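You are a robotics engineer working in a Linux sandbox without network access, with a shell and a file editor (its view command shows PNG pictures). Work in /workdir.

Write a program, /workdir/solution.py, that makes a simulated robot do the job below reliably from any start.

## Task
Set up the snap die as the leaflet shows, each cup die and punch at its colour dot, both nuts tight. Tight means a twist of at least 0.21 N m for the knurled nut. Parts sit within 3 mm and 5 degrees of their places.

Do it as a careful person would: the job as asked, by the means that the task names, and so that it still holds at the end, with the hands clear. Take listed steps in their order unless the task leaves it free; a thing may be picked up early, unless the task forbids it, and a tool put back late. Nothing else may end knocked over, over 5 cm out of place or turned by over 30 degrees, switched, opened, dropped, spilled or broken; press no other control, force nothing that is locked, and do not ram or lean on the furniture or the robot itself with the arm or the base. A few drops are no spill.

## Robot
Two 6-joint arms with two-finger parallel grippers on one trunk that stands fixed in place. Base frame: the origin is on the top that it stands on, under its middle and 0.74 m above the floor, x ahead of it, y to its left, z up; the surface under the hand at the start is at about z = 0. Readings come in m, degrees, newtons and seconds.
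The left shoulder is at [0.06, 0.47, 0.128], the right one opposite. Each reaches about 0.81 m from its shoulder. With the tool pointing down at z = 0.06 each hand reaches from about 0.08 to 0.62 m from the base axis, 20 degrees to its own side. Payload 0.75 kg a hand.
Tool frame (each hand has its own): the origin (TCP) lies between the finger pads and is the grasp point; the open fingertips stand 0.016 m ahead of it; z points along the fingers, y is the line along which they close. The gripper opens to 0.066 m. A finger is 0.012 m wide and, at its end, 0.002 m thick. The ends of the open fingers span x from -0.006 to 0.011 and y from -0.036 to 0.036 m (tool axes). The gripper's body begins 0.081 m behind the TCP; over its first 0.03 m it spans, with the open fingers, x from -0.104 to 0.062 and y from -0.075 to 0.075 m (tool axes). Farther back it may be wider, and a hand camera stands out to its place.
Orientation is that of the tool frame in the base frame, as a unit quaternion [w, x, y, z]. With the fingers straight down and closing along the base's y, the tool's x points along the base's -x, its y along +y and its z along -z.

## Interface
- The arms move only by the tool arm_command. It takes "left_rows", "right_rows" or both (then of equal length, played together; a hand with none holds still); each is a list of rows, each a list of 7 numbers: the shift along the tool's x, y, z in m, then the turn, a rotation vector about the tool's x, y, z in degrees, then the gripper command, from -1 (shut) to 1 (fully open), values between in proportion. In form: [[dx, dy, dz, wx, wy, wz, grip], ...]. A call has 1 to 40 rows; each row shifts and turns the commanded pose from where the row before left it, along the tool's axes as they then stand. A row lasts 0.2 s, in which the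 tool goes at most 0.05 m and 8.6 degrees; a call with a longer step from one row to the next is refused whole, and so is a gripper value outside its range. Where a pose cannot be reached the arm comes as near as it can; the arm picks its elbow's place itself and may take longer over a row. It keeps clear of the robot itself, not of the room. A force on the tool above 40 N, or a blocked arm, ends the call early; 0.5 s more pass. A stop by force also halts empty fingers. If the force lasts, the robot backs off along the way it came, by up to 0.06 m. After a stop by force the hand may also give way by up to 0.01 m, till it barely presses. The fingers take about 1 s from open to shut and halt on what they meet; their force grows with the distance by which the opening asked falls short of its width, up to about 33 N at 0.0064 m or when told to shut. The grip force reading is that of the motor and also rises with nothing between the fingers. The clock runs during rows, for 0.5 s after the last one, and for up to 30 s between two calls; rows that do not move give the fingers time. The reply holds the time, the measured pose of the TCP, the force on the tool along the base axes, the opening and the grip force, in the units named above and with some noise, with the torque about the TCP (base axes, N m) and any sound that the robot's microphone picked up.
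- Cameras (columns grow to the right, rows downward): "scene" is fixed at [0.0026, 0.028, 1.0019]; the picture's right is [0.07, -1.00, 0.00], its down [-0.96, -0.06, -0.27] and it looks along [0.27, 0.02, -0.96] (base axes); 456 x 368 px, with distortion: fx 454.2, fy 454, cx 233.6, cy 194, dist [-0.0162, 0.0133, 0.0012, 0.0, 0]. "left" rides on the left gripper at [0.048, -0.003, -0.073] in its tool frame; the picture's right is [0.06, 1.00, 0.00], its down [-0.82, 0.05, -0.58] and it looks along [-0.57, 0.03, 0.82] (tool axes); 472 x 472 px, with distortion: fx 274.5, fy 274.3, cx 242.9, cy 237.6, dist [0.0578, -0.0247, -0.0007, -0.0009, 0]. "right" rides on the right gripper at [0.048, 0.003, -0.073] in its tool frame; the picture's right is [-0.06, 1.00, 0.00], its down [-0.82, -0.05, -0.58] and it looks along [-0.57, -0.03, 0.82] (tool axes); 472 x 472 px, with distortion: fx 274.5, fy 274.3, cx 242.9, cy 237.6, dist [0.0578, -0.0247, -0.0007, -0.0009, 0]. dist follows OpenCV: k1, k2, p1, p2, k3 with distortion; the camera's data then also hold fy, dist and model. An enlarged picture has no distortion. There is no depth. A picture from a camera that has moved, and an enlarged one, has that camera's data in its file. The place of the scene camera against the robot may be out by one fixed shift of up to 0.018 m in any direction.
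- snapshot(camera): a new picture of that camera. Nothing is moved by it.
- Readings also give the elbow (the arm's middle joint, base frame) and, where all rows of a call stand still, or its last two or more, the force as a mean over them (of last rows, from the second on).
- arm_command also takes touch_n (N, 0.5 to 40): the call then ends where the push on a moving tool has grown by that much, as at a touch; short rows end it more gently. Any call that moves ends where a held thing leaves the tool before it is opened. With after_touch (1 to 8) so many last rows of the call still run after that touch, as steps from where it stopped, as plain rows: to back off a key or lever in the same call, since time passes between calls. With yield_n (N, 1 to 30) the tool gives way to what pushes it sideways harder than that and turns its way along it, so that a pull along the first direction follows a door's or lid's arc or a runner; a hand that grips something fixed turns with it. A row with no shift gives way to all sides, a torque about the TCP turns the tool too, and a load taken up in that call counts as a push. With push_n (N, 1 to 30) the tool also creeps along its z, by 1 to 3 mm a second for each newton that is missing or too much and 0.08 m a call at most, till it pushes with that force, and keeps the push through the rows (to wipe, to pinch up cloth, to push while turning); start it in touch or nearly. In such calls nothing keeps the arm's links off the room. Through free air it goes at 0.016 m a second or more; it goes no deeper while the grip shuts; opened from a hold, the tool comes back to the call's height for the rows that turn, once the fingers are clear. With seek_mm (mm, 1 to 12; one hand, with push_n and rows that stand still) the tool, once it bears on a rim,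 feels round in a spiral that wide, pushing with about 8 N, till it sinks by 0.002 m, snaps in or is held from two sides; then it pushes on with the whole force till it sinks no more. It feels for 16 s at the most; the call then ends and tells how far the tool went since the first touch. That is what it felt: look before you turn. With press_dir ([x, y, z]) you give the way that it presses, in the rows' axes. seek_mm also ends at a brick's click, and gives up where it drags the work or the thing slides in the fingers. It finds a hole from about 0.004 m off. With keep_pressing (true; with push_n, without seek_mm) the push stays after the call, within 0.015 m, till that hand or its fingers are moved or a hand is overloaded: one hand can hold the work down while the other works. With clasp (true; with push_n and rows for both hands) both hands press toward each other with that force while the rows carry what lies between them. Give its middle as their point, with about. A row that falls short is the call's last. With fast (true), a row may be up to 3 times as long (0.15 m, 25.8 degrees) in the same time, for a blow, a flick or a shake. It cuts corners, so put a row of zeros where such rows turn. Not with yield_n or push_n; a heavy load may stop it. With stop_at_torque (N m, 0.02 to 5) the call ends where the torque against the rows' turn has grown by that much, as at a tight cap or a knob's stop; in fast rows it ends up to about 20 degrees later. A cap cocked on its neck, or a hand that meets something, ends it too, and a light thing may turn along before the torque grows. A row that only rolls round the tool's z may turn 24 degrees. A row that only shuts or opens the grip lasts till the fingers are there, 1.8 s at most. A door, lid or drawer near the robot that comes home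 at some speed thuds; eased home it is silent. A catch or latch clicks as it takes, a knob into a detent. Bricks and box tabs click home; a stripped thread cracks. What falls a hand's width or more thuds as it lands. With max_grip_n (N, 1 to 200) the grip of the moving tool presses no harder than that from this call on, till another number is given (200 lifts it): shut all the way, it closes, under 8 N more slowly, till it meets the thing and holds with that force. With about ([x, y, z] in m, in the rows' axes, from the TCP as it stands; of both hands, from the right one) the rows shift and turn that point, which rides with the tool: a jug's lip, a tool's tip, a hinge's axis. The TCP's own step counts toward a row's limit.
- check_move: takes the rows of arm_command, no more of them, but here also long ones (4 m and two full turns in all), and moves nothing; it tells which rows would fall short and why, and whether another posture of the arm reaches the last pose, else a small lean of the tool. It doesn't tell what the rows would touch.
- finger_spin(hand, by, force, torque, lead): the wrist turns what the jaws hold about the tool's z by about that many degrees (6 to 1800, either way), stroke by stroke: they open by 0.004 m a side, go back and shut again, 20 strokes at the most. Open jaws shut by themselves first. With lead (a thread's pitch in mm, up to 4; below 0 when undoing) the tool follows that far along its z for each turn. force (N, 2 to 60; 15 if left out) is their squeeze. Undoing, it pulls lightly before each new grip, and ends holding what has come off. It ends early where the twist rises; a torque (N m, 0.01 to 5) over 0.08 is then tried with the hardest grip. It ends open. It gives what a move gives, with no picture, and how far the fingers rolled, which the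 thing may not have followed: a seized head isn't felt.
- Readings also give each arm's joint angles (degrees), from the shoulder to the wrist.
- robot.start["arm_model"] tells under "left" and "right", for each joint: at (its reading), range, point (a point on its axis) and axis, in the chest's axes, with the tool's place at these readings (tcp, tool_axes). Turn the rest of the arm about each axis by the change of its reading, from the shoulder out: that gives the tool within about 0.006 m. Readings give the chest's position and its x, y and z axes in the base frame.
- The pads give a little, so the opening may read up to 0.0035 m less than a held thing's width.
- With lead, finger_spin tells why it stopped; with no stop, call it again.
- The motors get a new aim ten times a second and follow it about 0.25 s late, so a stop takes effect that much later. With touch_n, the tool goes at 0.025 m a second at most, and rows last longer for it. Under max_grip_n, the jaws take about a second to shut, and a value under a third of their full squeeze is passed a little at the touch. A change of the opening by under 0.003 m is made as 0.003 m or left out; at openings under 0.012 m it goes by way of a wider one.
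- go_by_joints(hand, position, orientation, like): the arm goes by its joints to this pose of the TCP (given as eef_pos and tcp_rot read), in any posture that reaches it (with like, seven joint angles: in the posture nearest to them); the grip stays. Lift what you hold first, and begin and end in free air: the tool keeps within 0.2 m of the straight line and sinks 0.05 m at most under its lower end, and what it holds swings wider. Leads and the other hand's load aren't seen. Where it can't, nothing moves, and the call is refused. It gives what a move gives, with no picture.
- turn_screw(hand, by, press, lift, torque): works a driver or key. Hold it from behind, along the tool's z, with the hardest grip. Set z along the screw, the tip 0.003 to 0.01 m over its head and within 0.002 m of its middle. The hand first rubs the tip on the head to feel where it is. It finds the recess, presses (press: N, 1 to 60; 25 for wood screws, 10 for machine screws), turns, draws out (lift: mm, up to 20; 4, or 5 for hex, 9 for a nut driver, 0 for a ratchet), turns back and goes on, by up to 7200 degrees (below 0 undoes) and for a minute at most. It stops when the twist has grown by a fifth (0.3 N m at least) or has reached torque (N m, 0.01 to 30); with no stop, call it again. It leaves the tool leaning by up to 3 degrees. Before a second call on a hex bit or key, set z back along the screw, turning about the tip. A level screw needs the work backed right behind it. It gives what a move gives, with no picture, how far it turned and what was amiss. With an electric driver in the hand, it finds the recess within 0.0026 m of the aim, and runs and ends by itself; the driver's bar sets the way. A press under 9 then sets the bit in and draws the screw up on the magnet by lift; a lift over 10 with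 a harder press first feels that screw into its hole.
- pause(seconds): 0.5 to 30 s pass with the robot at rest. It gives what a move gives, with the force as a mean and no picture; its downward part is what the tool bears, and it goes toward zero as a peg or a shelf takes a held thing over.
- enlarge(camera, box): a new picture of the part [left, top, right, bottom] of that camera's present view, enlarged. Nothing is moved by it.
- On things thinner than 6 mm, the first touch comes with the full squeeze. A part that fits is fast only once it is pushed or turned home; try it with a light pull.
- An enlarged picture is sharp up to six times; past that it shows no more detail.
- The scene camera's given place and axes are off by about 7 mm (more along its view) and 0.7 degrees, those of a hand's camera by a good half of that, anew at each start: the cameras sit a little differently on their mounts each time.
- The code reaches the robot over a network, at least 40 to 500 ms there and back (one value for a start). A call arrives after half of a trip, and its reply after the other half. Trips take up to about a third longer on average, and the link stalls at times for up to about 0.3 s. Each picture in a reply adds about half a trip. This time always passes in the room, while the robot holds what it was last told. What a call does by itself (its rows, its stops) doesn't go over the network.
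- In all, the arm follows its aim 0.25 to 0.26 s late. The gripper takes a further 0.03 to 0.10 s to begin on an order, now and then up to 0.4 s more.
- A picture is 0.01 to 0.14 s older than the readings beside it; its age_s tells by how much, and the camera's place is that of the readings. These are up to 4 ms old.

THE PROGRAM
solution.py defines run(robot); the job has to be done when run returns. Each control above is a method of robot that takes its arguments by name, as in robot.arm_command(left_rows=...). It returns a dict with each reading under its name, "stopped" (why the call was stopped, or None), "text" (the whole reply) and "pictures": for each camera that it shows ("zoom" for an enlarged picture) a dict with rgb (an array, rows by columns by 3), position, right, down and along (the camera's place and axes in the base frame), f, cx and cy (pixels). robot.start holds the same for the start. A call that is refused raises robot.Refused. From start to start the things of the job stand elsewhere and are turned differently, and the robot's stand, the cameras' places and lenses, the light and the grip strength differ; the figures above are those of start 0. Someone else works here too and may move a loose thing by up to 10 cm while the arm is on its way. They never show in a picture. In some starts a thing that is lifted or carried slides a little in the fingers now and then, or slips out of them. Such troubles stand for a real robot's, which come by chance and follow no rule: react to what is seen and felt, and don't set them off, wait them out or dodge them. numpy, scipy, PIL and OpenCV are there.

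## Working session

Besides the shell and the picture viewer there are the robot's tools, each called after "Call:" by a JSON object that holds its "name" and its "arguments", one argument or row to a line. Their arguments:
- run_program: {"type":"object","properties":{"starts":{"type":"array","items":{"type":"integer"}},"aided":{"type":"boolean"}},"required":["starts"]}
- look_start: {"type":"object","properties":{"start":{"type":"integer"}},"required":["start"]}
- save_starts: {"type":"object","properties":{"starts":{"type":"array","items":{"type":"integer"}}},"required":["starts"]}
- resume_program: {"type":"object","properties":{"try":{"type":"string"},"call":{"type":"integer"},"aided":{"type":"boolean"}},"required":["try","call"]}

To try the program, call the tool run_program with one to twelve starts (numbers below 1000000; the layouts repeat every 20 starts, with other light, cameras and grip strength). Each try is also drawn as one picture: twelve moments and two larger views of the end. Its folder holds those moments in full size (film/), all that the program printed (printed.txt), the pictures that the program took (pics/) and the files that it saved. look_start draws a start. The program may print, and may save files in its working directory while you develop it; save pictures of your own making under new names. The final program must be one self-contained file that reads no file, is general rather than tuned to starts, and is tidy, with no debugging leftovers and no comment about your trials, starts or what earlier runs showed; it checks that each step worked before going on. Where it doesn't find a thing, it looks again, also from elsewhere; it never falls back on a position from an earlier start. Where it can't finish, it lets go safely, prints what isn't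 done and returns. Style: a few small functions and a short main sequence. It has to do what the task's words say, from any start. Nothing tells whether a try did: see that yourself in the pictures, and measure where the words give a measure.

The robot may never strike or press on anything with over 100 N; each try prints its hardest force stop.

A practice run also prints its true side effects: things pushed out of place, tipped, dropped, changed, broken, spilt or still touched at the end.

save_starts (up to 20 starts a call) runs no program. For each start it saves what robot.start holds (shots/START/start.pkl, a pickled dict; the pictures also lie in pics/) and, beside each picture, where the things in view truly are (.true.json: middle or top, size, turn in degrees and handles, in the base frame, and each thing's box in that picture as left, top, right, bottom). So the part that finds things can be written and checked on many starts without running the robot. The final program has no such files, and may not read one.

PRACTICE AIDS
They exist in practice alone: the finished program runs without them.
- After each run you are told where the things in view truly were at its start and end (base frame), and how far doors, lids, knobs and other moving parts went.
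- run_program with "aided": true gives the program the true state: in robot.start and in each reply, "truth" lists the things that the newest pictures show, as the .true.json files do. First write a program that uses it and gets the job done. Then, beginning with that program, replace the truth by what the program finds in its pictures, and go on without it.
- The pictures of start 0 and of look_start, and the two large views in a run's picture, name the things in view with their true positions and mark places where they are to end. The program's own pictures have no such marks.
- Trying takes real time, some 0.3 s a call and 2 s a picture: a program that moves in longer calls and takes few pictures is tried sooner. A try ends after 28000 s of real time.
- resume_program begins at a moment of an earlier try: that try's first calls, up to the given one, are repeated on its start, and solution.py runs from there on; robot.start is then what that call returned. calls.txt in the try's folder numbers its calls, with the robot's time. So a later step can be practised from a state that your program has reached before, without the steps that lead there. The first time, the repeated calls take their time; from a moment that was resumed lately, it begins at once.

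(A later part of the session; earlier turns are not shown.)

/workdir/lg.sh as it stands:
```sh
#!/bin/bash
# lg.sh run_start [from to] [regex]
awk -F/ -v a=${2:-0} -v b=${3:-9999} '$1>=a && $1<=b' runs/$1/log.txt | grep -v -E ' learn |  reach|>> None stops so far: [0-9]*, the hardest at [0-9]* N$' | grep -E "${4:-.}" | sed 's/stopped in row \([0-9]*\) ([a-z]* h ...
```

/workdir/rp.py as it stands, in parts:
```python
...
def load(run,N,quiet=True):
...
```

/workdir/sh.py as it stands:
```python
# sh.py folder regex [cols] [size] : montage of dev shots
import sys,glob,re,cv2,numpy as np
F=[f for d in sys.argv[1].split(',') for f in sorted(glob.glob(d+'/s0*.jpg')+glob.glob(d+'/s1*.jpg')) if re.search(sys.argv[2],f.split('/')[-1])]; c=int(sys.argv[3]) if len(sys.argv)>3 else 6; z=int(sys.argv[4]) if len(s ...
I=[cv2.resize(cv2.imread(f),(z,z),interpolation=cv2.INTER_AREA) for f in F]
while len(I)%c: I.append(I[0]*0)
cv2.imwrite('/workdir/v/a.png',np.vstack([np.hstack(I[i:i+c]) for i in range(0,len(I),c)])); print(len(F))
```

Call:
{"name": "run_program", "arguments": {
  "starts": [148,168,154,174,131,140,142,155,146,149,156,147],
  "aided": true
}}

```text
start 148: the program ran to its end; ended at 1372 s after 542 calls; force stops 0; side effects: none; picture: runs/035_start148/film.png
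truly, at the start (base frame, m): cup die middle [0.178, 0.252, 0.013], turned 93.0 degrees; snap punch middle [0.419, -0.327, 0.034], turned -112.0 degrees; cup die middle [0.146, 0.168, 0.013], turned 52.0 degrees; snap punch middle [0.384, -0.116, 0.034], turned -166.0 degrees; cup die middle [0.282, 0.366, 0.022], turned 156.0 degrees; snap punch middle [0.347, -0.291, 0.034], turned 128.0 degrees; die spring middle [0.342, 0.332, 0.032], turned -77.0 degrees; die spring middle [0.34, 0.276, 0.032], turned 155.0 degrees; edge guide middle [0.169, -0.008, 0.007], turned -88.0 degrees; punch plate middle [0.464, -0.051, 0.024], turned 88.0 degrees; knurled nut middle [0.212, -0.17, 0.016], turned -23.0 degrees; knurled nut middle [0.292, -0.28, 0.016], turned -76.0 degrees; die bolster middle [0.315, 0.005, 0.057], turned -90.0 degrees; snap die kit board middle [0.345, 0.005, 0.025], turned -90.0 degrees; snap die leaflet middle [0.623, 0.034, 0.133], turned -90.0 degrees
truly, at the end (base frame, m): cup die middle [0.307, 0.039, 0.033], turned 93.0 degrees; snap punch middle [0.307, 0.038, 0.079], turned 174.0 degrees; cup die middle [0.307, 0.005, 0.033], turned 107.0 degrees; snap punch middle [0.307, 0.004, 0.079], turned -118.0 degrees; cup die middle [0.307, -0.029, 0.033], turned 56.0 degrees; snap punch middle [0.306, -0.029, 0.079], turned -170.0 degrees; die spring middle [0.307, 0.09, 0.053], turned -75.0 degrees; edge guide middle [0.344, 0.005, 0.038], turned -90.0 degrees; punch plate middle [0.307, 0.005, 0.084], turned 90.0 degrees; knurled nut middle [0.307, 0.09, 0.099], turned -36.0 degrees; knurled nut middle [0.307, -0.08, 0.099], turned -87.0 degrees; orange t-shirt middle [0.351, -0.518, 0.038], its own corners (two of the hem, then the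 upper outer ends) [[0.359, -0.598, 0.006], [0.347, -0.527, 0.005], [0.449, -0.469, 0.005], [0.275, -0.573, 0.005]], the middle of its top edge [0.375, -0.431, 0.012], 20% lying open; pressing basket middle [0.36, -0.522, 0.05], turned 0.0 degrees; die bolster middle [0.315, 0.005, 0.057], turned -90.0 degrees; snap die kit board middle [0.345, 0.005, 0.025], turned -90.0 degrees
edge guide: the fingers could not get at it
Stopped: a part does not stay in its place.
Not in place: yellow punch.

start 168: the program ran to its end; ended at 1347 s after 513 calls; force stops 0; side effects: none; picture: runs/035_start168/film.png
truly, at the start (base frame, m): cup die middle [0.178, 0.252, 0.013], turned 93.0 degrees; snap punch middle [0.419, -0.327, 0.034], turned -112.0 degrees; cup die middle [0.146, 0.168, 0.013], turned 52.0 degrees; snap punch middle [0.384, -0.116, 0.034], turned -166.0 degrees; cup die middle [0.282, 0.366, 0.022], turned 156.0 degrees; snap punch middle [0.347, -0.291, 0.034], turned 128.0 degrees; die spring middle [0.342, 0.332, 0.032], turned -77.0 degrees; die spring middle [0.34, 0.276, 0.032], turned 155.0 degrees; edge guide middle [0.169, -0.008, 0.007], turned -88.0 degrees; punch plate middle [0.464, -0.051, 0.024], turned 88.0 degrees; knurled nut middle [0.212, -0.17, 0.016], turned -23.0 degrees; knurled nut middle [0.292, -0.28, 0.016], turned -76.0 degrees; die bolster middle [0.315, 0.005, 0.057], turned -90.0 degrees; snap die kit board middle [0.345, 0.005, 0.025], turned -90.0 degrees; snap die leaflet middle [0.623, 0.034, 0.133], turned -90.0 degrees
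truly, at the end (base frame, m): cup die middle [0.307, 0.039, 0.033], turned 94.0 degrees; snap punch middle [0.307, 0.039, 0.079], turned 175.0 degrees; cup die middle [0.306, 0.005, 0.033], turned 165.0 degrees; snap punch middle [0.306, 0.005, 0.079], turned -137.0 degrees; cup die middle [0.307, -0.029, 0.033], turned 24.0 degrees; snap punch middle [0.306, -0.029, 0.079], turned 168.0 degrees; die spring middle [0.306, 0.09, 0.053], turned -76.0 degrees; edge guide middle [0.344, 0.005, 0.038], turned -90.0 degrees; punch plate middle [0.307, 0.005, 0.084], turned 90.0 degrees; knurled nut middle [0.307, 0.09, 0.099], turned -103.0 degrees; knurled nut middle [0.307, -0.08, 0.099], turned -155.0 degrees; orange t-shirt middle [0.351, -0.518, 0.038], its own corners (two of the hem, then the upper outer ends) [[0.359, -0.598, 0.006], [0.347, -0.527, 0.005], [0.449, -0.469, 0.005], [0.275, -0.573, 0.005]], the middle of its top edge [0.375, -0.431, 0.012], 20% lying open; pressing basket middle [0.36, -0.522, 0.05], turned 0.0 degrees; die bolster middle [0.315, 0.005, 0.057], turned -90.0 degrees; snap die kit board middle [0.345, 0.005, 0.025], turned -90.0 degrees
edge guide: the fingers could not get at it
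The snap die is set up.

start 154: the program ran to its end; ended at 1587 s after 685 calls; force stops 0; side effects: none; picture: runs/035_start154/film.png
truly, at the start (base frame, m): cup die middle [0.239, 0.22, 0.022], turned -115.0 degrees; snap punch middle [0.343, -0.335, 0.034], turned 20.0 degrees; cup die middle [0.141, 0.104, 0.013], turned 44.0 degrees; snap punch middle [0.436, -0.183, 0.034], turned -71.0 degrees; cup die middle [0.249, 0.301, 0.022], turned 28.0 degrees; snap punch middle [0.44, -0.267, 0.034], turned -150.0 degrees; die spring middle [0.477, 0.25, 0.032], turned -153.0 degrees; die spring middle [0.329, 0.175, 0.032], turned -76.0 degrees; edge guide middle [0.111, -0.095, 0.007], turned -114.0 degrees; punch plate middle [0.435, -0.045, 0.025], turned -90.0 degrees; knurled nut middle [0.284, -0.244, 0.016], turned 139.0 degrees; knurled nut middle [0.285, -0.295, 0.016], turned -90.0 degrees; die bolster middle [0.315, -0.045, 0.057], turned -90.0 degrees; snap die kit board middle [0.345, -0.045, 0.025], turned -90.0 degrees; snap die leaflet middle [0.612, -0.045, 0.133], turned -90.0 degrees
truly, at the end (base frame, m): cup die middle [0.307, -0.011, 0.033], turned 175.0 degrees; snap punch middle [0.308, -0.011, 0.079], turned 107.0 degrees; cup die middle [0.308, -0.044, 0.033], turned 75.0 degrees; snap punch middle [0.307, -0.045, 0.079], turned -45.0 degrees; cup die middle [0.307, -0.078, 0.033], turned -104.0 degrees; snap punch middle [0.307, -0.079, 0.079], turned -152.0 degrees; die spring middle [0.307, 0.04, 0.053], turned -160.0 degrees; die spring middle [0.307, -0.129, 0.053], turned -60.0 degrees; edge guide middle [0.344, -0.045, 0.038], turned -90.0 degrees; punch plate middle [0.307, -0.045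, 0.084], turned -90.0 degrees; knurled nut middle [0.307, 0.04, 0.099], turned 77.0 degrees; knurled nut middle [0.307, -0.13, 0.099], turned -167.0 degrees; orange t-shirt middle [0.351, -0.568, 0.038], its own corners (two of the hem, then the upper outer ends) [[0.359, -0.648, 0.006], [0.347, -0.577, 0.005], [0.449, -0.519, 0.005], [0.275, -0.623, 0.005]], the middle of its top edge [0.375, -0.481, 0.012], 20% lying open; pressing basket middle [0.36, -0.572, 0.05], turned 0.0 degrees; die bolster middle [0.315, -0.045, 0.057], turned -90.0 degrees; snap die kit board middle [0.345, -0.045, 0.025], turned -90.0 degrees
yellow cup die: it did not go in
The snap die is set up.

start 174: the program ran to its end; ended at 1043 s after 469 calls; force stops 0; side effects: none; picture: runs/035_start174/film.png
truly, at the start (base frame, m): cup die middle [0.239, 0.22, 0.022], turned -115.0 degrees; snap punch middle [0.343, -0.335, 0.034], turned 20.0 degrees; cup die middle [0.141, 0.104, 0.013], turned 44.0 degrees; snap punch middle [0.436, -0.183, 0.034], turned -71.0 degrees; cup die middle [0.249, 0.301, 0.022], turned 28.0 degrees; snap punch middle [0.44, -0.267, 0.034], turned -150.0 degrees; die spring middle [0.477, 0.25, 0.032], turned -153.0 degrees; die spring middle [0.329, 0.175, 0.032], turned -76.0 degrees; edge guide middle [0.111, -0.095, 0.007], turned -114.0 degrees; punch plate middle [0.435, -0.045, 0.025], turned -90.0 degrees; knurled nut middle [0.284, -0.244, 0.016], turned 139.0 degrees; knurled nut middle [0.285, -0.295, 0.016], turned -90.0 degrees; die bolster middle [0.315, -0.045, 0.057], turned -90.0 degrees; snap die kit board middle [0.345, -0.045, 0.025], turned -90.0 degrees; snap die leaflet middle [0.612, -0.045,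 0.133], turned -90.0 degrees
truly, at the end (base frame, m): cup die middle [0.307, -0.011, 0.033], turned -165.0 degrees; snap punch middle [0.307, -0.01, 0.079], turned 128.0 degrees; cup die middle [0.307, -0.045, 0.033], turned 72.0 degrees; snap punch middle [0.307, -0.045, 0.079], turned -58.0 degrees; cup die middle [0.307, -0.079, 0.033], turned -103.0 degrees; snap punch middle [0.307, -0.078, 0.079], turned -149.0 degrees; die spring middle [0.307, 0.039, 0.053], turned -168.0 degrees; edge guide middle [0.343, -0.045, 0.038], turned -90.0 degrees; punch plate middle [0.307, -0.045, 0.084], turned -90.0 degrees; knurled nut middle [0.307, 0.04, 0.099], turned 31.0 degrees; knurled nut middle [0.307, -0.13, 0.099], turned -106.0 degrees; orange t-shirt middle [0.351, -0.568, 0.038], its own corners (two of the hem, then the upper outer ends) [[0.359, -0.648, 0.006], [0.347, -0.577, 0.005], [0.449, -0.519, 0.005], [0.275, -0.623, 0.005]], the middle of its top edge [0.375, -0.481, 0.012], 20% lying open; pressing basket middle [0.36, -0.572, 0.05], turned 0.0 degrees; die bolster middle [0.315, -0.045, 0.057], turned -90.0 degrees; snap die kit board middle [0.345, -0.045, 0.025], turned -90.0 degrees
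The snap die is set up.

start 131: the program ran to its end; ended at 998 s after 453 calls; force stops 0; side effects: none; picture: runs/035_start131/film.png
truly, at the start (base frame, m): cup die middle [0.168, 0.185, 0.013], turned 131.0 degrees; snap punch middle [0.383, -0.402, 0.034], turned 23.0 degrees; cup die middle [0.278, 0.098, 0.022], turned -33.0 degrees; snap punch middle [0.328, -0.179, 0.034], turned -25.0 degrees; cup die middle [0.219, 0.254, 0.022], turned 65.0 degrees; snap punch middle [0.364, -0.32, 0.036], turned 139.0 degrees; die spring middle [0.339, 0.305, 0.032], turned 41.0 degrees; die spring middle [0.406, 0.203, 0.032], turned 16.0 degrees; edge guide middle [0.23, -0.243, 0.016], turned -99.0 degrees; punch plate middle [0.456, -0.18, 0.022], turned -84.0 degrees; knurled nut middle [0.175, -0.241, 0.011], turned -47.0 degrees; knurled nut middle [0.293, -0.337, 0.016], turned 59.0 degrees; die bolster middle [0.315, -0.045, 0.057], turned -90.0 degrees; snap die kit board middle [0.345, -0.045, 0.025], turned -90.0 degrees; snap die leaflet middle [0.612, -0.045, 0.133], turned -90.0 degrees
truly, at the end (base frame, m): cup die middle [0.307, -0.011, 0.033], turned 51.0 degrees; snap punch middle [0.307, -0.011, 0.079], turned -8.0 degrees; cup die middle [0.307, -0.045, 0.033], turned -3.0 degrees; snap punch middle [0.307, -0.044, 0.079], turned 0.0 degrees; cup die middle [0.306, -0.079, 0.033], turned -53.0 degrees; snap punch middle [0.306, -0.079, 0.079], turned 148.0 degrees; die spring middle [0.307, 0.04, 0.053], turned 53.0 degrees; die spring middle [0.307, -0.13, 0.053], turned -5.0 degrees; edge guide middle [0.344, -0.045, 0.038], turned -90.0 degrees; punch plate middle [0.307, -0.045, 0.084], turned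 -90.0 degrees; knurled nut middle [0.307, 0.04, 0.099], turned -176.0 degrees; knurled nut middle [0.307, -0.13, 0.099], turned -12.0 degrees; orange t-shirt middle [0.351, -0.568, 0.038], its own corners (two of the hem, then the upper outer ends) [[0.359, -0.648, 0.006], [0.347, -0.577, 0.005], [0.449, -0.519, 0.005], [0.275, -0.623, 0.005]], the middle of its top edge [0.375, -0.481, 0.012], 20% lying open; pressing basket middle [0.36, -0.572, 0.05], turned 0.0 degrees; die bolster middle [0.315, -0.045, 0.057], turned -90.0 degrees; snap die kit board middle [0.345, -0.045, 0.025], turned -90.0 degrees
edge guide: it slipped out of the fingers
The snap die is set up.

start 140: the program ran to its end; ended at 1008 s after 479 calls; force stops 0; side effects: none; picture: runs/035_start140/film.png
truly, at the start (base frame, m): cup die middle [0.196, 0.284, 0.022], turned 152.0 degrees; snap punch middle [0.438, -0.299, 0.034], turned -167.0 degrees; cup die middle [0.192, 0.234, 0.022], turned -62.0 degrees; snap punch middle [0.464, -0.149, 0.034], turned 179.0 degrees; cup die middle [0.219, 0.358, 0.022], turned 162.0 degrees; snap punch middle [0.33, -0.186, 0.034], turned 68.0 degrees; die spring middle [0.273, 0.184, 0.032], turned 10.0 degrees; die spring middle [0.359, 0.191, 0.032], turned -164.0 degrees; edge guide middle [0.165, -0.066, 0.013], turned -61.0 degrees; punch plate middle [0.417, 0.151, 0.023], turned 82.0 degrees; knurled nut middle [0.285, -0.125, 0.016], turned -90.0 degrees; knurled nut middle [0.251, -0.219, 0.016], turned -54.0 degrees; die bolster middle [0.315, 0.055, 0.057], turned -90.0 degrees; snap die kit board middle [0.345, 0.055, 0.025], turned -90.0 degrees; snap die leaflet middle [0.612, 0.055, 0.133], turned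 -90.0 degrees
truly, at the end (base frame, m): cup die middle [0.307, 0.089, 0.033], turned 138.0 degrees; snap punch middle [0.307, 0.089, 0.079], turned -96.0 degrees; cup die middle [0.307, 0.055, 0.033], turned -63.0 degrees; snap punch middle [0.307, 0.055, 0.079], turned -144.0 degrees; cup die middle [0.307, 0.021, 0.033], turned 172.0 degrees; snap punch middle [0.307, 0.021, 0.079], turned 85.0 degrees; die spring middle [0.307, -0.03, 0.053], turned -15.0 degrees; die spring middle [0.307, 0.14, 0.053], turned -165.0 degrees; edge guide middle [0.344, 0.054, 0.038], turned -90.0 degrees; punch plate middle [0.307, 0.055, 0.084], turned 90.0 degrees; knurled nut middle [0.307, 0.14, 0.099], turned -158.0 degrees; knurled nut middle [0.307, -0.03, 0.099], turned -86.0 degrees; orange t-shirt middle [0.351, -0.468, 0.038], its own corners (two of the hem, then the upper outer ends) [[0.359, -0.548, 0.006], [0.347, -0.477, 0.005], [0.449, -0.419, 0.005], [0.275, -0.523, 0.005]], the middle of its top edge [0.375, -0.381, 0.012], 20% lying open; pressing basket middle [0.36, -0.472, 0.05], turned 0.0 degrees; die bolster middle [0.315, 0.055, 0.057], turned -90.0 degrees; snap die kit board middle [0.345, 0.055, 0.025], turned -90.0 degrees
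red cup die: it slipped out of the fingers
The snap die is set up.

start 142: the program ran to its end; ended at 1020 s after 481 calls; force stops 0; side effects: none; picture: runs/035_start142/film.png
truly, at the start (base frame, m): cup die middle [0.198, 0.194, 0.022], turned -6.0 degrees; snap punch middle [0.303, -0.357, 0.034], turned -45.0 degrees; cup die middle [0.244, 0.155, 0.022], turned -93.0 degrees; snap punch middle [0.415, -0.182, 0.034], turned 154.0 degrees; cup die middle [0.169, 0.245, 0.013], turned 119.0 degrees; snap punch middle [0.362, -0.246, 0.035], turned -23.0 degrees; die spring middle [0.354, 0.374, 0.032], turned -58.0 degrees; die spring middle [0.332, 0.205, 0.032], turned 103.0 degrees; edge guide middle [0.125, 0.05, 0.007], turned 110.0 degrees; punch plate middle [0.474, 0.088, 0.022], turned -97.0 degrees; knurled nut middle [0.226, -0.142, 0.016], turned 43.0 degrees; knurled nut middle [0.188, -0.222, 0.016], turned -98.0 degrees; die bolster middle [0.315, 0.005, 0.057], turned -90.0 degrees; snap die kit board middle [0.345, 0.005, 0.025], turned -90.0 degrees; snap die leaflet middle [0.62, 0.075, 0.133], turned -90.0 degrees
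truly, at the end (base frame, m): cup die middle [0.307, 0.039, 0.033], turned -7.0 degrees; snap punch middle [0.307, 0.039, 0.079], turned 107.0 degrees; cup die middle [0.307, 0.005, 0.033], turned -92.0 degrees; snap punch middle [0.306, 0.005, 0.079], turned -168.0 degrees; cup die middle [0.307, -0.029, 0.033], turned 23.0 degrees; snap punch middle [0.307, -0.029, 0.079], turned -66.0 degrees; die spring middle [0.307, 0.091, 0.053], turned -59.0 degrees; die spring middle [0.307, -0.08, 0.053], turned 171.0 degrees; edge guide middle [0.344, 0.005, 0.038], turned 90.0 degrees; punch plate middle [0.307, 0.005, 0.084], turned -90.0 degrees; knurled nut middle [0.307, 0.09, 0.099], turned -44.0 degrees; knurled nut middle [0.307, -0.08, 0.099], turned -168.0 degrees; orange t-shirt middle [0.351, -0.518, 0.038], its own corners (two of the hem, then the upper outer ends) [[0.359, -0.598, 0.006], [0.348, -0.526, 0.005], [0.449, -0.469, 0.005], [0.275, -0.573, 0.005]], the middle of its top edge [0.375, -0.43, 0.012], 20% lying open; pressing basket middle [0.36, -0.522, 0.05], turned 0.0 degrees; die bolster middle [0.315, 0.005, 0.057], turned -90.0 degrees; snap die kit board middle [0.345, 0.005, 0.025], turned -90.0 degrees
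green cup die: it is not where it was
punch plate: it slipped out of the fingers
The snap die is set up.

start 155: the program ran to its end; ended at 988 s after 453 calls; force stops 0; side effects: none; picture: runs/035_start155/film.png
truly, at the start (base frame, m): cup die middle [0.285, 0.18, 0.024], turned -90.0 degrees; snap punch middle [0.352, -0.334, 0.034], turned -19.0 degrees; cup die middle [0.218, 0.151, 0.022], turned 169.0 degrees; snap punch middle [0.41, -0.137, 0.034], turned -86.0 degrees; cup die middle [0.253, 0.323, 0.022], turned -62.0 degrees; snap punch middle [0.439, -0.285, 0.034], turned -72.0 degrees; die spring middle [0.436, 0.268, 0.032], turned -109.0 degrees; die spring middle [0.349, 0.145, 0.032], turned 65.0 degrees; edge guide middle [0.204, -0.113, 0.016], turned 144.0 degrees; punch plate middle [0.474, 0.042, 0.021], turned -88.0 degrees; knurled nut middle [0.263, -0.19, 0.016], turned -25.0 degrees; knurled nut middle [0.236, -0.24, 0.016], turned -167.0 degrees; die bolster middle [0.315, -0.045, 0.057], turned -90.0 degrees; snap die kit board middle [0.345, -0.045, 0.025], turned -90.0 degrees; snap die leaflet middle [0.612, -0.045, 0.133], turned -90.0 degrees
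truly, at the end (base frame, m): cup die middle [0.306, -0.011, 0.033], turned -71.0 degrees; snap punch middle [0.307, -0.011, 0.079], turned 47.0 degrees; cup die middle [0.307, -0.046, 0.033], turned 69.0 degrees; snap punch middle [0.307, -0.045, 0.079], turned -79.0 degrees; cup die middle [0.307, -0.079, 0.033], turned 18.0 degrees; snap punch middle [0.307, -0.079, 0.079], turned -74.0 degrees; die spring middle [0.307, 0.04, 0.053], turned -118.0 degrees; die spring middle [0.307, -0.13, 0.053], turned 44.0 degrees; edge guide middle [0.344, -0.045, 0.038], turned 90.0 degrees; punch plate middle [0.307, -0.045, 0.084], turned -90.0 degrees; knurled nut middle [0.307, 0.04, 0.099], turned -88.0 degrees; knurled nut middle [0.307, -0.13, 0.099], turned 160.0 degrees; orange t-shirt middle [0.351, -0.568, 0.038], its own corners (two of the hem, then the upper outer ends) [[0.359, -0.648, 0.006], [0.347, -0.577, 0.005], [0.449, -0.519, 0.005], [0.275, -0.623, 0.005]], the middle of its top edge [0.375, -0.481, 0.012], 20% lying open; pressing basket middle [0.36, -0.572, 0.05], turned 0.0 degrees; die bolster middle [0.315, -0.045, 0.057], turned -90.0 degrees; snap die kit board middle [0.345, -0.045, 0.025], turned -90.0 degrees
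The snap die is set up.

start 146: the program ran to its end; ended at 1066 s after 431 calls; force stops 0; side effects: none; picture: runs/035_start146/film.png
truly, at the start (base frame, m): cup die middle [0.285, 0.18, 0.024], turned -90.0 degrees; snap punch middle [0.312, -0.338, 0.034], turned 119.0 degrees; cup die middle [0.175, 0.165, 0.013], turned -43.0 degrees; snap punch middle [0.323, -0.221, 0.034], turned -179.0 degrees; cup die middle [0.255, 0.224, 0.022], turned 83.0 degrees; die spring middle [0.473, 0.278, 0.032], turned 90.0 degrees; die spring middle [0.379, 0.051, 0.032], turned -95.0 degrees; edge guide middle [0.172, 0.009, 0.013], turned -119.0 degrees; punch plate middle [0.435, -0.045, 0.025], turned -90.0 degrees; knurled nut middle [0.255, -0.246, 0.016], turned 31.0 degrees; knurled nut middle [0.285, -0.295, 0.016], turned -90.0 degrees; die bolster middle [0.315, -0.045, 0.057], turned -90.0 degrees; snap die kit board middle [0.345, -0.045, 0.025], turned -90.0 degrees; snap die leaflet middle [0.62, -0.066, 0.133], turned -89.0 degrees
truly, at the end (base frame, m): cup die middle [0.307, -0.01, 0.033], turned -70.0 degrees; snap punch middle [0.307, -0.011, 0.079], turned 137.0 degrees; cup die middle [0.307, -0.044, 0.033], turned -51.0 degrees; snap punch middle [0.307, -0.044, 0.079], turned -159.0 degrees; cup die middle [0.307, -0.079, 0.033], turned 22.0 degrees; snap punch middle [0.307, -0.078, 0.079], turned -71.0 degrees; die spring middle [0.307, 0.04, 0.053], turned 108.0 degrees; die spring middle [0.307, -0.129, 0.053], turned -77.0 degrees; edge guide middle [0.343, -0.045, 0.038], turned -90.0 degrees; punch plate middle [0.307, -0.044, 0.084], turned -90.0 degrees; knurled nut middle [0.307, 0.04, 0.099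], turned 118.0 degrees; knurled nut middle [0.307, -0.13, 0.099], turned -158.0 degrees; orange t-shirt middle [0.351, -0.568, 0.038], its own corners (two of the hem, then the upper outer ends) [[0.359, -0.648, 0.006], [0.347, -0.577, 0.005], [0.449, -0.519, 0.005], [0.275, -0.623, 0.005]], the middle of its top edge [0.375, -0.481, 0.012], 20% lying open; pressing basket middle [0.36, -0.572, 0.05], turned 0.0 degrees; die bolster middle [0.315, -0.045, 0.057], turned -90.0 degrees; snap die kit board middle [0.345, -0.045, 0.025], turned -90.0 degrees
The snap die is set up.

start 149: the program ran to its end; ended at 977 s after 437 calls; force stops 0; side effects: none; picture: runs/035_start149/film.png
truly, at the start (base frame, m): snap punch middle [0.314, -0.347, 0.034], turned -25.0 degrees; cup die middle [0.262, 0.145, 0.022], turned -99.0 degrees; snap punch middle [0.417, -0.208, 0.034], turned -61.0 degrees; cup die middle [0.237, 0.305, 0.022], turned -30.0 degrees; snap punch middle [0.426, -0.318, 0.034], turned -12.0 degrees; die spring middle [0.401, 0.296, 0.032], turned -69.0 degrees; die spring middle [0.391, 0.128, 0.032], turned -124.0 degrees; edge guide middle [0.132, -0.046, 0.007], turned 110.0 degrees; punch plate middle [0.435, -0.045, 0.025], turned -90.0 degrees; knurled nut middle [0.213, -0.214, 0.016], turned -107.0 degrees; knurled nut middle [0.26, -0.306, 0.016], turned -100.0 degrees; die bolster middle [0.315, -0.045, 0.057], turned -90.0 degrees; snap die kit board middle [0.345, -0.045, 0.025], turned -90.0 degrees; snap die leaflet middle [0.618, -0.025, 0.133], turned -88.0 degrees
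truly, at the end (base frame, m): cup die middle [0.306, -0.011, 0.033], turned 12.0 degrees; snap punch middle [0.307, -0.011, 0.079], turned -100.0 degrees; cup die middle [0.306, -0.045, 0.033], turned 18.0 degrees; snap punch middle [0.307, -0.045, 0.079], turned -45.0 degrees; cup die middle [0.306, -0.079, 0.033], turned 51.0 degrees; snap punch middle [0.307, -0.078, 0.079], turned -15.0 degrees; die spring middle [0.307, 0.04, 0.053], turned -75.0 degrees; die spring middle [0.306, -0.13, 0.053], turned -134.0 degrees; punch plate middle [0.306, -0.045, 0.084], turned -90.0 degrees; knurled nut middle [0.307, 0.04, 0.099], turned 114.0 degrees; knurled nut middle [0.306, -0.13, 0.099], turned -175.0 degrees; orange t-shirt middle [0.351, -0.568, 0.038], its own corners (two of the hem, then the upper outer ends) [[0.359, -0.648, 0.006], [0.347, -0.577, 0.005], [0.449, -0.519, 0.005], [0.275, -0.623, 0.005]], the middle of its top edge [0.375, -0.481, 0.012], 20% lying open; pressing basket middle [0.36, -0.572, 0.05], turned 0.0 degrees; die bolster middle [0.315, -0.045, 0.057], turned -90.0 degrees; snap die kit board middle [0.345, -0.045, 0.025], turned -90.0 degrees
The snap die is set up.

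start 156: the program ran to its end; ended at 3487 s after 1727 calls; force stops 0; side effects: none; picture: runs/035_start156/film.png
truly, at the start (base frame, m): cup die middle [0.255, 0.135, 0.022], turned -99.0 degrees; snap punch middle [0.332, -0.419, 0.034], turned 94.0 degrees; cup die middle [0.189, 0.107, 0.022], turned -71.0 degrees; snap punch middle [0.42, -0.229, 0.034], turned -33.0 degrees; cup die middle [0.228, 0.265, 0.022], turned -84.0 degrees; snap punch middle [0.359, -0.327, 0.034], turned 147.0 degrees; die spring middle [0.348, 0.282, 0.032], turned -139.0 degrees; die spring middle [0.325, 0.131, 0.032], turned 169.0 degrees; edge guide middle [0.179, 0.013, 0.014], turned -74.0 degrees; punch plate middle [0.439, 0.003, 0.024], turned -100.0 degrees; knurled nut middle [0.214, -0.216, 0.016], turned 139.0 degrees; knurled nut middle [0.218, -0.271, 0.016], turned 27.0 degrees; die bolster middle [0.315, -0.045, 0.057], turned -90.0 degrees; snap die kit board middle [0.345, -0.045, 0.025], turned -90.0 degrees; snap die leaflet middle [0.62, -0.03, 0.133], turned -89.0 degrees
truly, at the end (base frame, m): cup die middle [0.307, -0.012, 0.033], turned -151.0 degrees; snap punch middle [0.307, -0.012, 0.079], turned -110.0 degrees; cup die middle [0.306, -0.045, 0.033], turned -167.0 degrees; snap punch middle [0.306, -0.045, 0.079], turned -20.0 degrees; cup die middle [0.306, -0.079, 0.033], turned 157.0 degrees; snap punch middle [0.307, -0.079, 0.079], turned -169.0 degrees; die spring middle [0.306, 0.039, 0.053], turned -135.0 degrees; edge guide middle [0.344, -0.045, 0.038], turned -90.0 degrees; punch plate middle [0.307, -0.045, 0.084], turned -90.0 degrees; knurled nut middle [0.307, 0.04, 0.099], turned -168.0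 degrees; knurled nut middle [0.307, -0.13, 0.099], turned 21.0 degrees; orange t-shirt middle [0.351, -0.568, 0.038], its own corners (two of the hem, then the upper outer ends) [[0.359, -0.648, 0.006], [0.347, -0.577, 0.005], [0.449, -0.519, 0.005], [0.275, -0.623, 0.005]], the middle of its top edge [0.375, -0.481, 0.012], 20% lying open; pressing basket middle [0.36, -0.572, 0.05], turned 0.0 degrees; die bolster middle [0.315, -0.045, 0.057], turned -90.0 degrees; snap die kit board middle [0.345, -0.045, 0.025], turned -90.0 degrees
nut: it slipped out of the fingers
nut: it did not get tight
nut: it did not get tight
nut: it did not get tight
nut: it did not get tight
nut: it did not get tight
nut: it did not get tight
nut: it did not get tight
nut: it did not get tight
nut: it did not get tight
nut: it did not get tight
nut: it did not get tight
Stopped: the nut could not be put in its place.
Not in place: nut.

start 147: the program ran to its end; ended at 960 s after 431 calls; force stops 0; side effects: none; picture: runs/035_start147/film.png
truly, at the start (base frame, m): cup die middle [0.172, 0.197, 0.013], turned 1.0 degrees; snap punch middle [0.328, -0.347, 0.034], turned 138.0 degrees; cup die middle [0.206, 0.114, 0.022], turned -25.0 degrees; snap punch middle [0.413, -0.187, 0.034], turned -135.0 degrees; cup die middle [0.235, 0.308, 0.022], turned -146.0 degrees; snap punch middle [0.461, -0.287, 0.034], turned 4.0 degrees; die spring middle [0.42, 0.2, 0.032], turned -26.0 degrees; die spring middle [0.321, 0.197, 0.032], turned -37.0 degrees; edge guide middle [0.188, -0.07, 0.016], turned 14.0 degrees; punch plate middle [0.435, -0.045, 0.025], turned -90.0 degrees; knurled nut middle [0.243, -0.226, 0.016], turned -173.0 degrees; knurled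 nut middle [0.255, -0.287, 0.016], turned -112.0 degrees; die bolster middle [0.315, -0.045, 0.057], turned -90.0 degrees; snap die kit board middle [0.345, -0.045, 0.025], turned -90.0 degrees; snap die leaflet middle [0.618, -0.061, 0.133], turned -91.0 degrees
truly, at the end (base frame, m): cup die middle [0.307, -0.011, 0.033], turned -63.0 degrees; snap punch middle [0.307, -0.012, 0.079], turned 79.0 degrees; cup die middle [0.307, -0.045, 0.033], turned -64.0 degrees; snap punch middle [0.307, -0.046, 0.079], turned -102.0 degrees; cup die middle [0.307, -0.079, 0.033], turned 82.0 degrees; snap punch middle [0.306, -0.079, 0.079], turned -8.0 degrees; die spring middle [0.307, 0.04, 0.053], turned -5.0 degrees; die spring middle [0.307, -0.13, 0.053], turned -95.0 degrees; edge guide middle [0.344, -0.045, 0.038], turned 90.0 degrees; punch plate middle [0.307, -0.045, 0.084], turned -90.0 degrees; knurled nut middle [0.307, 0.04, 0.099], turned 118.0 degrees; knurled nut middle [0.307, -0.13, 0.099], turned -116.0 degrees; orange t-shirt middle [0.351, -0.568, 0.038], its own corners (two of the hem, then the upper outer ends) [[0.359, -0.648, 0.006], [0.347, -0.577, 0.005], [0.449, -0.519, 0.005], [0.275, -0.623, 0.005]], the middle of its top edge [0.375, -0.481, 0.012], 20% lying open; pressing basket middle [0.36, -0.572, 0.05], turned 0.0 degrees; die bolster middle [0.315, -0.045, 0.057], turned -90.0 degrees; snap die kit board middle [0.345, -0.045, 0.025], turned -90.0 degrees
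The snap die is set up.
```

```bash
cd /workdir; grep -h "check yellow punch" runs/035_start148/log.txt | cut -c1-120; grep -E "== nut|twist|stroke|TROUBLE" runs/035_start156/log.txt | cut -c1-170 | head -44; grep -c twist runs/035_start156/log.txt
```

```text
522/1294 check yellow punch [49.8 100.0] [46.7 100.0] E(0.6 1.0 -1.1) t0:0
531/1328 check yellow punch [47.1 100.0] [49.1 100.0] E(0.5 1.0 -1.2) t0:0
541/1366 check yellow punch [48.4 100.0] [49.8 100.0] E(0.5 0.8 -1.4) t0:0
318/728 == nut [-99.2 -167.8 19.8]
355/802 stroke 299.46 True [-1.3 0.2 -0.6] 27.30 -0.01 nut y-77 z105
363/818 stroke 300.01 True [0.3 -0.8 -0.5] 27.90 0.03 nut y-15 z104
370/832 stroke 300.31 True [-0.3 -0.4 -2.1] 26.90 0.01 nut y43 z103
378/849 stroke 299.80 True [-0.2 0.1 0.2] 26.70 0.01 nut y109 z102
384/861 stroke 300.57 True [-1.7 0.8 -2.4] 26.90 0.02 nut y177 z101
392/878 stroke 300.11 True [0.2 -0.3 0.3] 27.90 0.05 nut y-122 z100
399/892 stroke 299.82 True [-0.9 -0.2 1.8] 26.90 0.03 nut y-63 z99
405/902 stroke 108.46 False [-0.4 -0.2 -0.4] 26.90 -0.34 nut y-168 z99
417/916 twist [0.0 21.0 12.0 9.0 8.0 22.0 40.0] [0.4 1.2 -0.6] nut y-168 z99
421/920 == nut [-96.7 -222.6 19.1]
433/946 TROUBLE it slipped out of the fingers
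439/961 == nut [-106.3 -269.2 15.6]
467/1014 stroke 299.56 True [-0.6 -0.8 -1.3] 27.90 0.02 nut y29 z99
474/1028 stroke 299.75 True [-0.3 0.6 -1.0] 26.90 0.03 nut y88 z100
479/1037 stroke 300.34 True [-0.2 0.4 -0.8] 27.50 0.02 nut y148 z99
485/1049 stroke 300.56 True [-0.2 0.2 -0.8] 27.90 -0.05 nut y-150 z100
491/1061 stroke 299.55 True [-0.3 0.5 0.8] 26.90 0.00 nut y-91 z99
496/1070 stroke 300.63 True [-0.1 0.5 0.4] 27.30 0.01 nut y-29 z99
503/1084 stroke 299.32 True [-0.8 0.5 -1.3] 27.90 -0.01 nut y32 z99
509/1096 stroke 298.94 True [-0.6 -0.4 0.5] 26.90 0.05 nut y90 z100
514/1105 stroke 300.46 True [-0.8 -0.2 -1.7] 26.90 0.02 nut y152 z100
520/1116 stroke 299.79 True [-0.4 0.0 -1.5] 27.90 -0.01 nut y-147 z99
526/1128 stroke 299.49 True [-0.4 -0.2 1.1] 27.10 -0.01 nut y-89 z100
531/1137 stroke 300.66 True [-0.3 -0.4 0.1] 26.90 0.00 nut y-28 z100
536/1146 stroke 300.47 True [-0.2 -0.3 -1.4] 27.70 0.00 nut y34 z99
542/1158 stroke 300.33 True [-0.4 0.3 0.5] 27.50 -0.01 nut y93 z100
547/1167 stroke 300.31 True [-0.7 -0.4 -1.4] 26.90 0.02 nut y152 z100
555/1183 stroke 299.55 True [-0.3 -0.5 -0.8] 27.90 0.03 nut y-146 z100
561/1195 stroke 299.95 True [0.2 -0.5 -0.7] 27.50 0.00 nut y-86 z100
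566/1204 stroke 300.66 True [0.2 0.4 -1.7] 26.90 0.02 nut y-27 z100
568/1206 TROUBLE it did not get tight
568/1206 == nut [-8.7 -83.6 106.3]
579/1230 stroke 300.07 True [-0.4 0.2 -2.1] 27.90 0.00 nut y33 z101
585/1241 stroke 299.39 True [-0.0 0.3 -0.6] 26.90 0.02 nut y91 z100
593/1257 stroke 299.51 True [-0.2 -0.2 -1.4] 27.30 -0.02 nut y152 z100
601/1274 stroke 300.53 True [-0.6 0.4 0.1] 27.90 0.03 nut y-147 z100
606/1283 stroke 300.08 True [-0.4 -0.4 -0.6] 27.50 0.00 nut y-86 z99
611/1292 stroke 299.93 True [-0.0 0.1 -1.9] 26.70 -0.02 nut y-22 z100
618/1306 stroke 299.03 True [-0.9 0.3 0.5] 27.70 0.08 nut y38 z99
623/1315 stroke 300.37 True [-0.5 -0.4 -2.4] 27.70 -0.02 nut y101 z99
629/1327 stroke 300.21 True [-0.5 0.2 -2.1] 26.90 0.02 nut y160 z100
636/1341 stroke 300.21 True [-0.4 0.3 0.2] 27.50 0.03 nut y-140 z100
641/1350 stroke 300.45 True [-0.6 -0.3 -2.2] 27.70 0.03 nut y-78 z99
1
```

```bash
cd /workdir && W=170 ./lg.sh 035_start156 439 468 'inhand|lineup|lower|die|grip|move|>>|grasp|lifted'; echo; W=170 ./lg.sh 035_start156 318 356 'inhand|lineup|lower|die|grip|move|>>|grasp|lifted'; cat > t48.py <<'E'
import pickle,numpy as np,sys
np.set_printoptions(precision=1,suppress=True,linewidth=200)
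def T(r):
    t=r.get('truth'); return (t['things'] if isinstance(t,dict) else t) or []
st,calls=pickle.load(open('runs/%s/calls.pkl'%sys.argv[1],'rb'))
for i in range(int(sys.argv[2])-1,int(sys.argv[3])):
    n,k,r=calls[i]
    N=[(np.round(np.array(t['centre'])*1000).tolist(),t['yaw'],t['tilt']) for t in T(r) if t['name']=='knurled nut' and t['centre'][2]>.08]
    if n!='arm_command': print(i+1,n,N); continue
    s='left' if 'left_rows' in k else 'right'; R=np.array(k[s+'_rows'])
    print(i+1,len(R),np.array(r[s+'_eef_pos'])*1000,r[s+'_grip_width'],r[s+'_wrist_force'],N,r['text'][:90])
E
python t48.py 035_start156 453 467
```

```text
441/967 move right True 0.18 [-104.5 -269.8 28.3] [0 0 -1.0] [-7.6 -81.9 116.7] [0 0 -1.0]
445/974 grasp [0.6 0.4 -0.7 0.1 -0.2 0]
447/977 lifted 27.90 [2.4 0 20.2]
449/982 inhand 0.61 11.29 [-1.5 0.1 5.4 0 0.3 0]
449/982 die 0.64 200.30 [-0.4 0 0.4 0 0 -0.1]
449/982 lineup [1.6 0.1 -6.8 0.8 -0.2 -0.3] E(-0.2 1.1 -5.8) t1:180
453/989 inhand 0.66 13.43 [-1.7 0 5.6 0 0.5 0]
453/989 die 0.62 185.57 [0 0.1 0.1 0 0 -0.2]
453/989 lineup [0.1 -0.7 0 0 0 0] E(-0.5 0.8 -5.9) t0:179
454/991 lower False [-8.7 -83.7 96.8] [-0.1 0.7 1.4]
458/996 die 0.69 107.25 [0 0.3 0.4 0 0 -0.1]
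466/1011   grip [-0.9 -0.2 -1.2] 27.90 33.10 0.05 nut y-32 z99

318/728 die 0.57 120.18 [-0.9 0.6 0.4 0 0 0]
320/734 move right True 0.57 [-101.4 -171.5 29.9] [-0.3 0 -1.0] [-9.0 85.4 118.5] [-0.3 0 -1.0]
324/742 grasp [0.1 0.5 -2.1 0.2 0 0.2]
325/743 grasp [0.2 0.9 -0.8 0.3 0 0.1]
327/746 lifted 27.90 [5.6 0 21.2]
329/751 inhand 0.85 24.01 [-0.8 0 0.4 -0.1 0.2 0]
329/751 die 0.64 65.54 [-1.4 -0.6 1.2 0 0 0.1]
329/751 lineup [-1.5 -0.7 -5.7 0.7 -0.5 0] E(-1.0 1.1 -0.1) t1:1
333/759 inhand 0.86 25.18 [-0.9 0 0.4 0 0.2 0]
333/759 die 0.64 58.72 [-1.5 -0.4 1.4 0 0 0.3]
333/759 lineup [-0.1 0.1 -0.2 -0.1 0.2 -0.1] E(-0.9 1.4 -0.4) t0:0
334/761 lower True [-9.8 84.6 105.2] [-0.8 -0.2 -0.9]
336/764 inhand 0.88 25.95 [-0.8 0 0.4 -0.1 0.2 0]
336/764 die 0.62 68.03 [-1.9 -0.1 1.0 0 0 0.3]
336/764 lineup [1.0 -0.1 -22.4 -0.1 0 -0.1] E(-1.3 1.9 0.4) t0:0
339/769 inhand 0.85 24.53 [-0.9 0.1 0.4 0 0.2 0]
339/769 die 0.62 57.16 [-1.5 -0.4 1.3 0 0 0.3]
339/769 lineup [0.1 0.3 -0.2 -0.1 0 0] E(-1.1 1.2 -0.5) t0:0
340/771 lower False [-9.4 85.6 100.4] [0.3 0.4 1.1]
341/772 lower False [-9.3 86.0 99.7] [-1.7 -3.8 5.2]
346/784 die 0.65 151.15 [0 0.1 0.8 0.1 0 0]
354/799   grip [0.2 0.3 -1.2] 27.50 33.00 -0.02 nut y-142 z107
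453 snapshot [([307.0, 40.0, 99.0], -168.0, 0), ([307.0, -130.0, 124.0], -34.0, 179)]
454 3 [ 307.8 -125.2  120.7] 0.0279 [-0.1, 0.7, 1.4] [([307.0, 40.0, 99.0], -168.0, 0), ([306.0, -130.0, 110.0], -35.0, 180)] 
455 1 [ 307.7 -125.2  120.3] 0.0389 [-0.2, 0.5, 1.7] [([307.0, 40.0, 99.0], -168.0, 0), ([307.0, -130.0, 99.0], -34.0, 180)] 
456 3 [ 307.3 -125.6  153.3] 0.0389 [0.4, 0.3, -2.9] [([307.0, 40.0, 99.0], -168.0, 0), ([307.0, -130.0, 99.0], -34.0, 180)] 
457 13 [ 309.  -127.5  137.7] 0.0428 [-0.4, -0.4, 1.7] [([307.0, 40.0, 99.0], -168.0, 0), ([307.0, -130.0, 99.0], -34.0, 180)] 
458 snapshot [([307.0, 40.0, 99.0], -168.0, 0), ([307.0, -130.0, 99.0], -34.0, 180)]
459 9 [ 309.6 -126.5  114. ] 0.0428 [1.3, 1.2, 2.3] [([307.0, 40.0, 99.0], -168.0, 0), ([307.0, -130.0, 99.0], -34.0, 180)] 
460 9 [ 309.4 -127.6  111.6] 0.0428 [0.9, 0.4, 1.2] [([307.0, 40.0, 99.0], -168.0, 0), ([307.0, -130.0, 99.0], -34.0, 180)] 
461 9 [ 308.3 -126.3  112.3] 0.0428 [0.3, 0.2, 1.9] [([307.0, 40.0, 99.0], -168.0, 0), ([307.0, -130.0, 99.0], -34.0, 180)] 
462 1 [ 308.2 -126.4  112.1] 0.0428 [0.8, -0.2, 2.4] [([307.0, 40.0, 99.0], -168.0, 0), ([307.0, -130.0, 99.0], -34.0, 180)] 
463 7 [ 307.7 -126.5  109.8] 0.0428 [-0.3, -0.2, 0.8] [([307.0, 40.0, 99.0], -168.0, 0), ([307.0, -130.0, 99.0], -34.0, 180)] 
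464 9 [ 307.6 -126.2  112.1] 0.0428 [1.2, 1.0, 2.2] [([307.0, 40.0, 99.0], -168.0, 0), ([307.0, -130.0, 99.0], -34.0, 180)] 
465 1 [ 307.7 -126.1  112.9] 0.0428 [-1.3, -3.0, -2.4] [([307.0, 40.0, 99.0], -168.0, 0), ([307.0, -130.0, 99.0], -34.0, 180)] 
466 1 [ 309.  -126.8  113.5] 0.0279 [-0.3, -1.9, -0.3] [([307.0, 40.0, 99.0], -168.0, 0), ([307.0, -130.0, 99.0], -32.0, 180)] 
467 13 [ 308.8 -126.4  113.7] 0.0279 [1.3, 2.3, 0.6] [([307.0, 40.0, 99.0], -168.0, 0), ([307.0, -130.0, 99.0], 29.0, 180)] 
```

```bash
cd /workdir && W=170 ./lg.sh 035_start156 421 446 'find|inspect|track|ways|grasp|lifted|inhand|TROUBLE'; python sh.py runs/035_start156 's0(32[0-9]|42[3-9]|44.|45[0-3])_(inspect|track|inhand)' 5 260
```

```text
424/930 ways [36.2 72.1 65.8] [36.1 71.9 65.8]
424/930 inspect 0.72 0.66 E(1.5 -1.1 0.2) t0:0
426/934 ways [41.9 79.8 88.7] [41.9 79.8 88.7]
426/934 track 0.89 E(1.4 -1.1 0) t0:0
429/940 grasp [0.6 0 -2.4 -0.2 0.1 0.3]
430/941 grasp [1.1 0.8 -1.0 -0.2 0.1 0.3]
432/943 lifted 26.90 [1.6 0 20.5]
433/946 TROUBLE it slipped out of the fingers
439/961 find nut 0.86 E(0.7 -0.6 -2.9) t10:180
441/967 ways [20.2 53.2 73.2] [12.3 44.2 66.0]
441/967 inspect 0.82 0.73 E(2.0 -3.7 -0.2) t0:180
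443/970 ways [31.3 67.3 82.7] [31.3 67.3 82.9]
443/970 track 0.83 E(1.1 -2.3 -0.1) t0:180
445/974 grasp [0.6 0.4 -0.7 0.1 -0.2 0]
9
```

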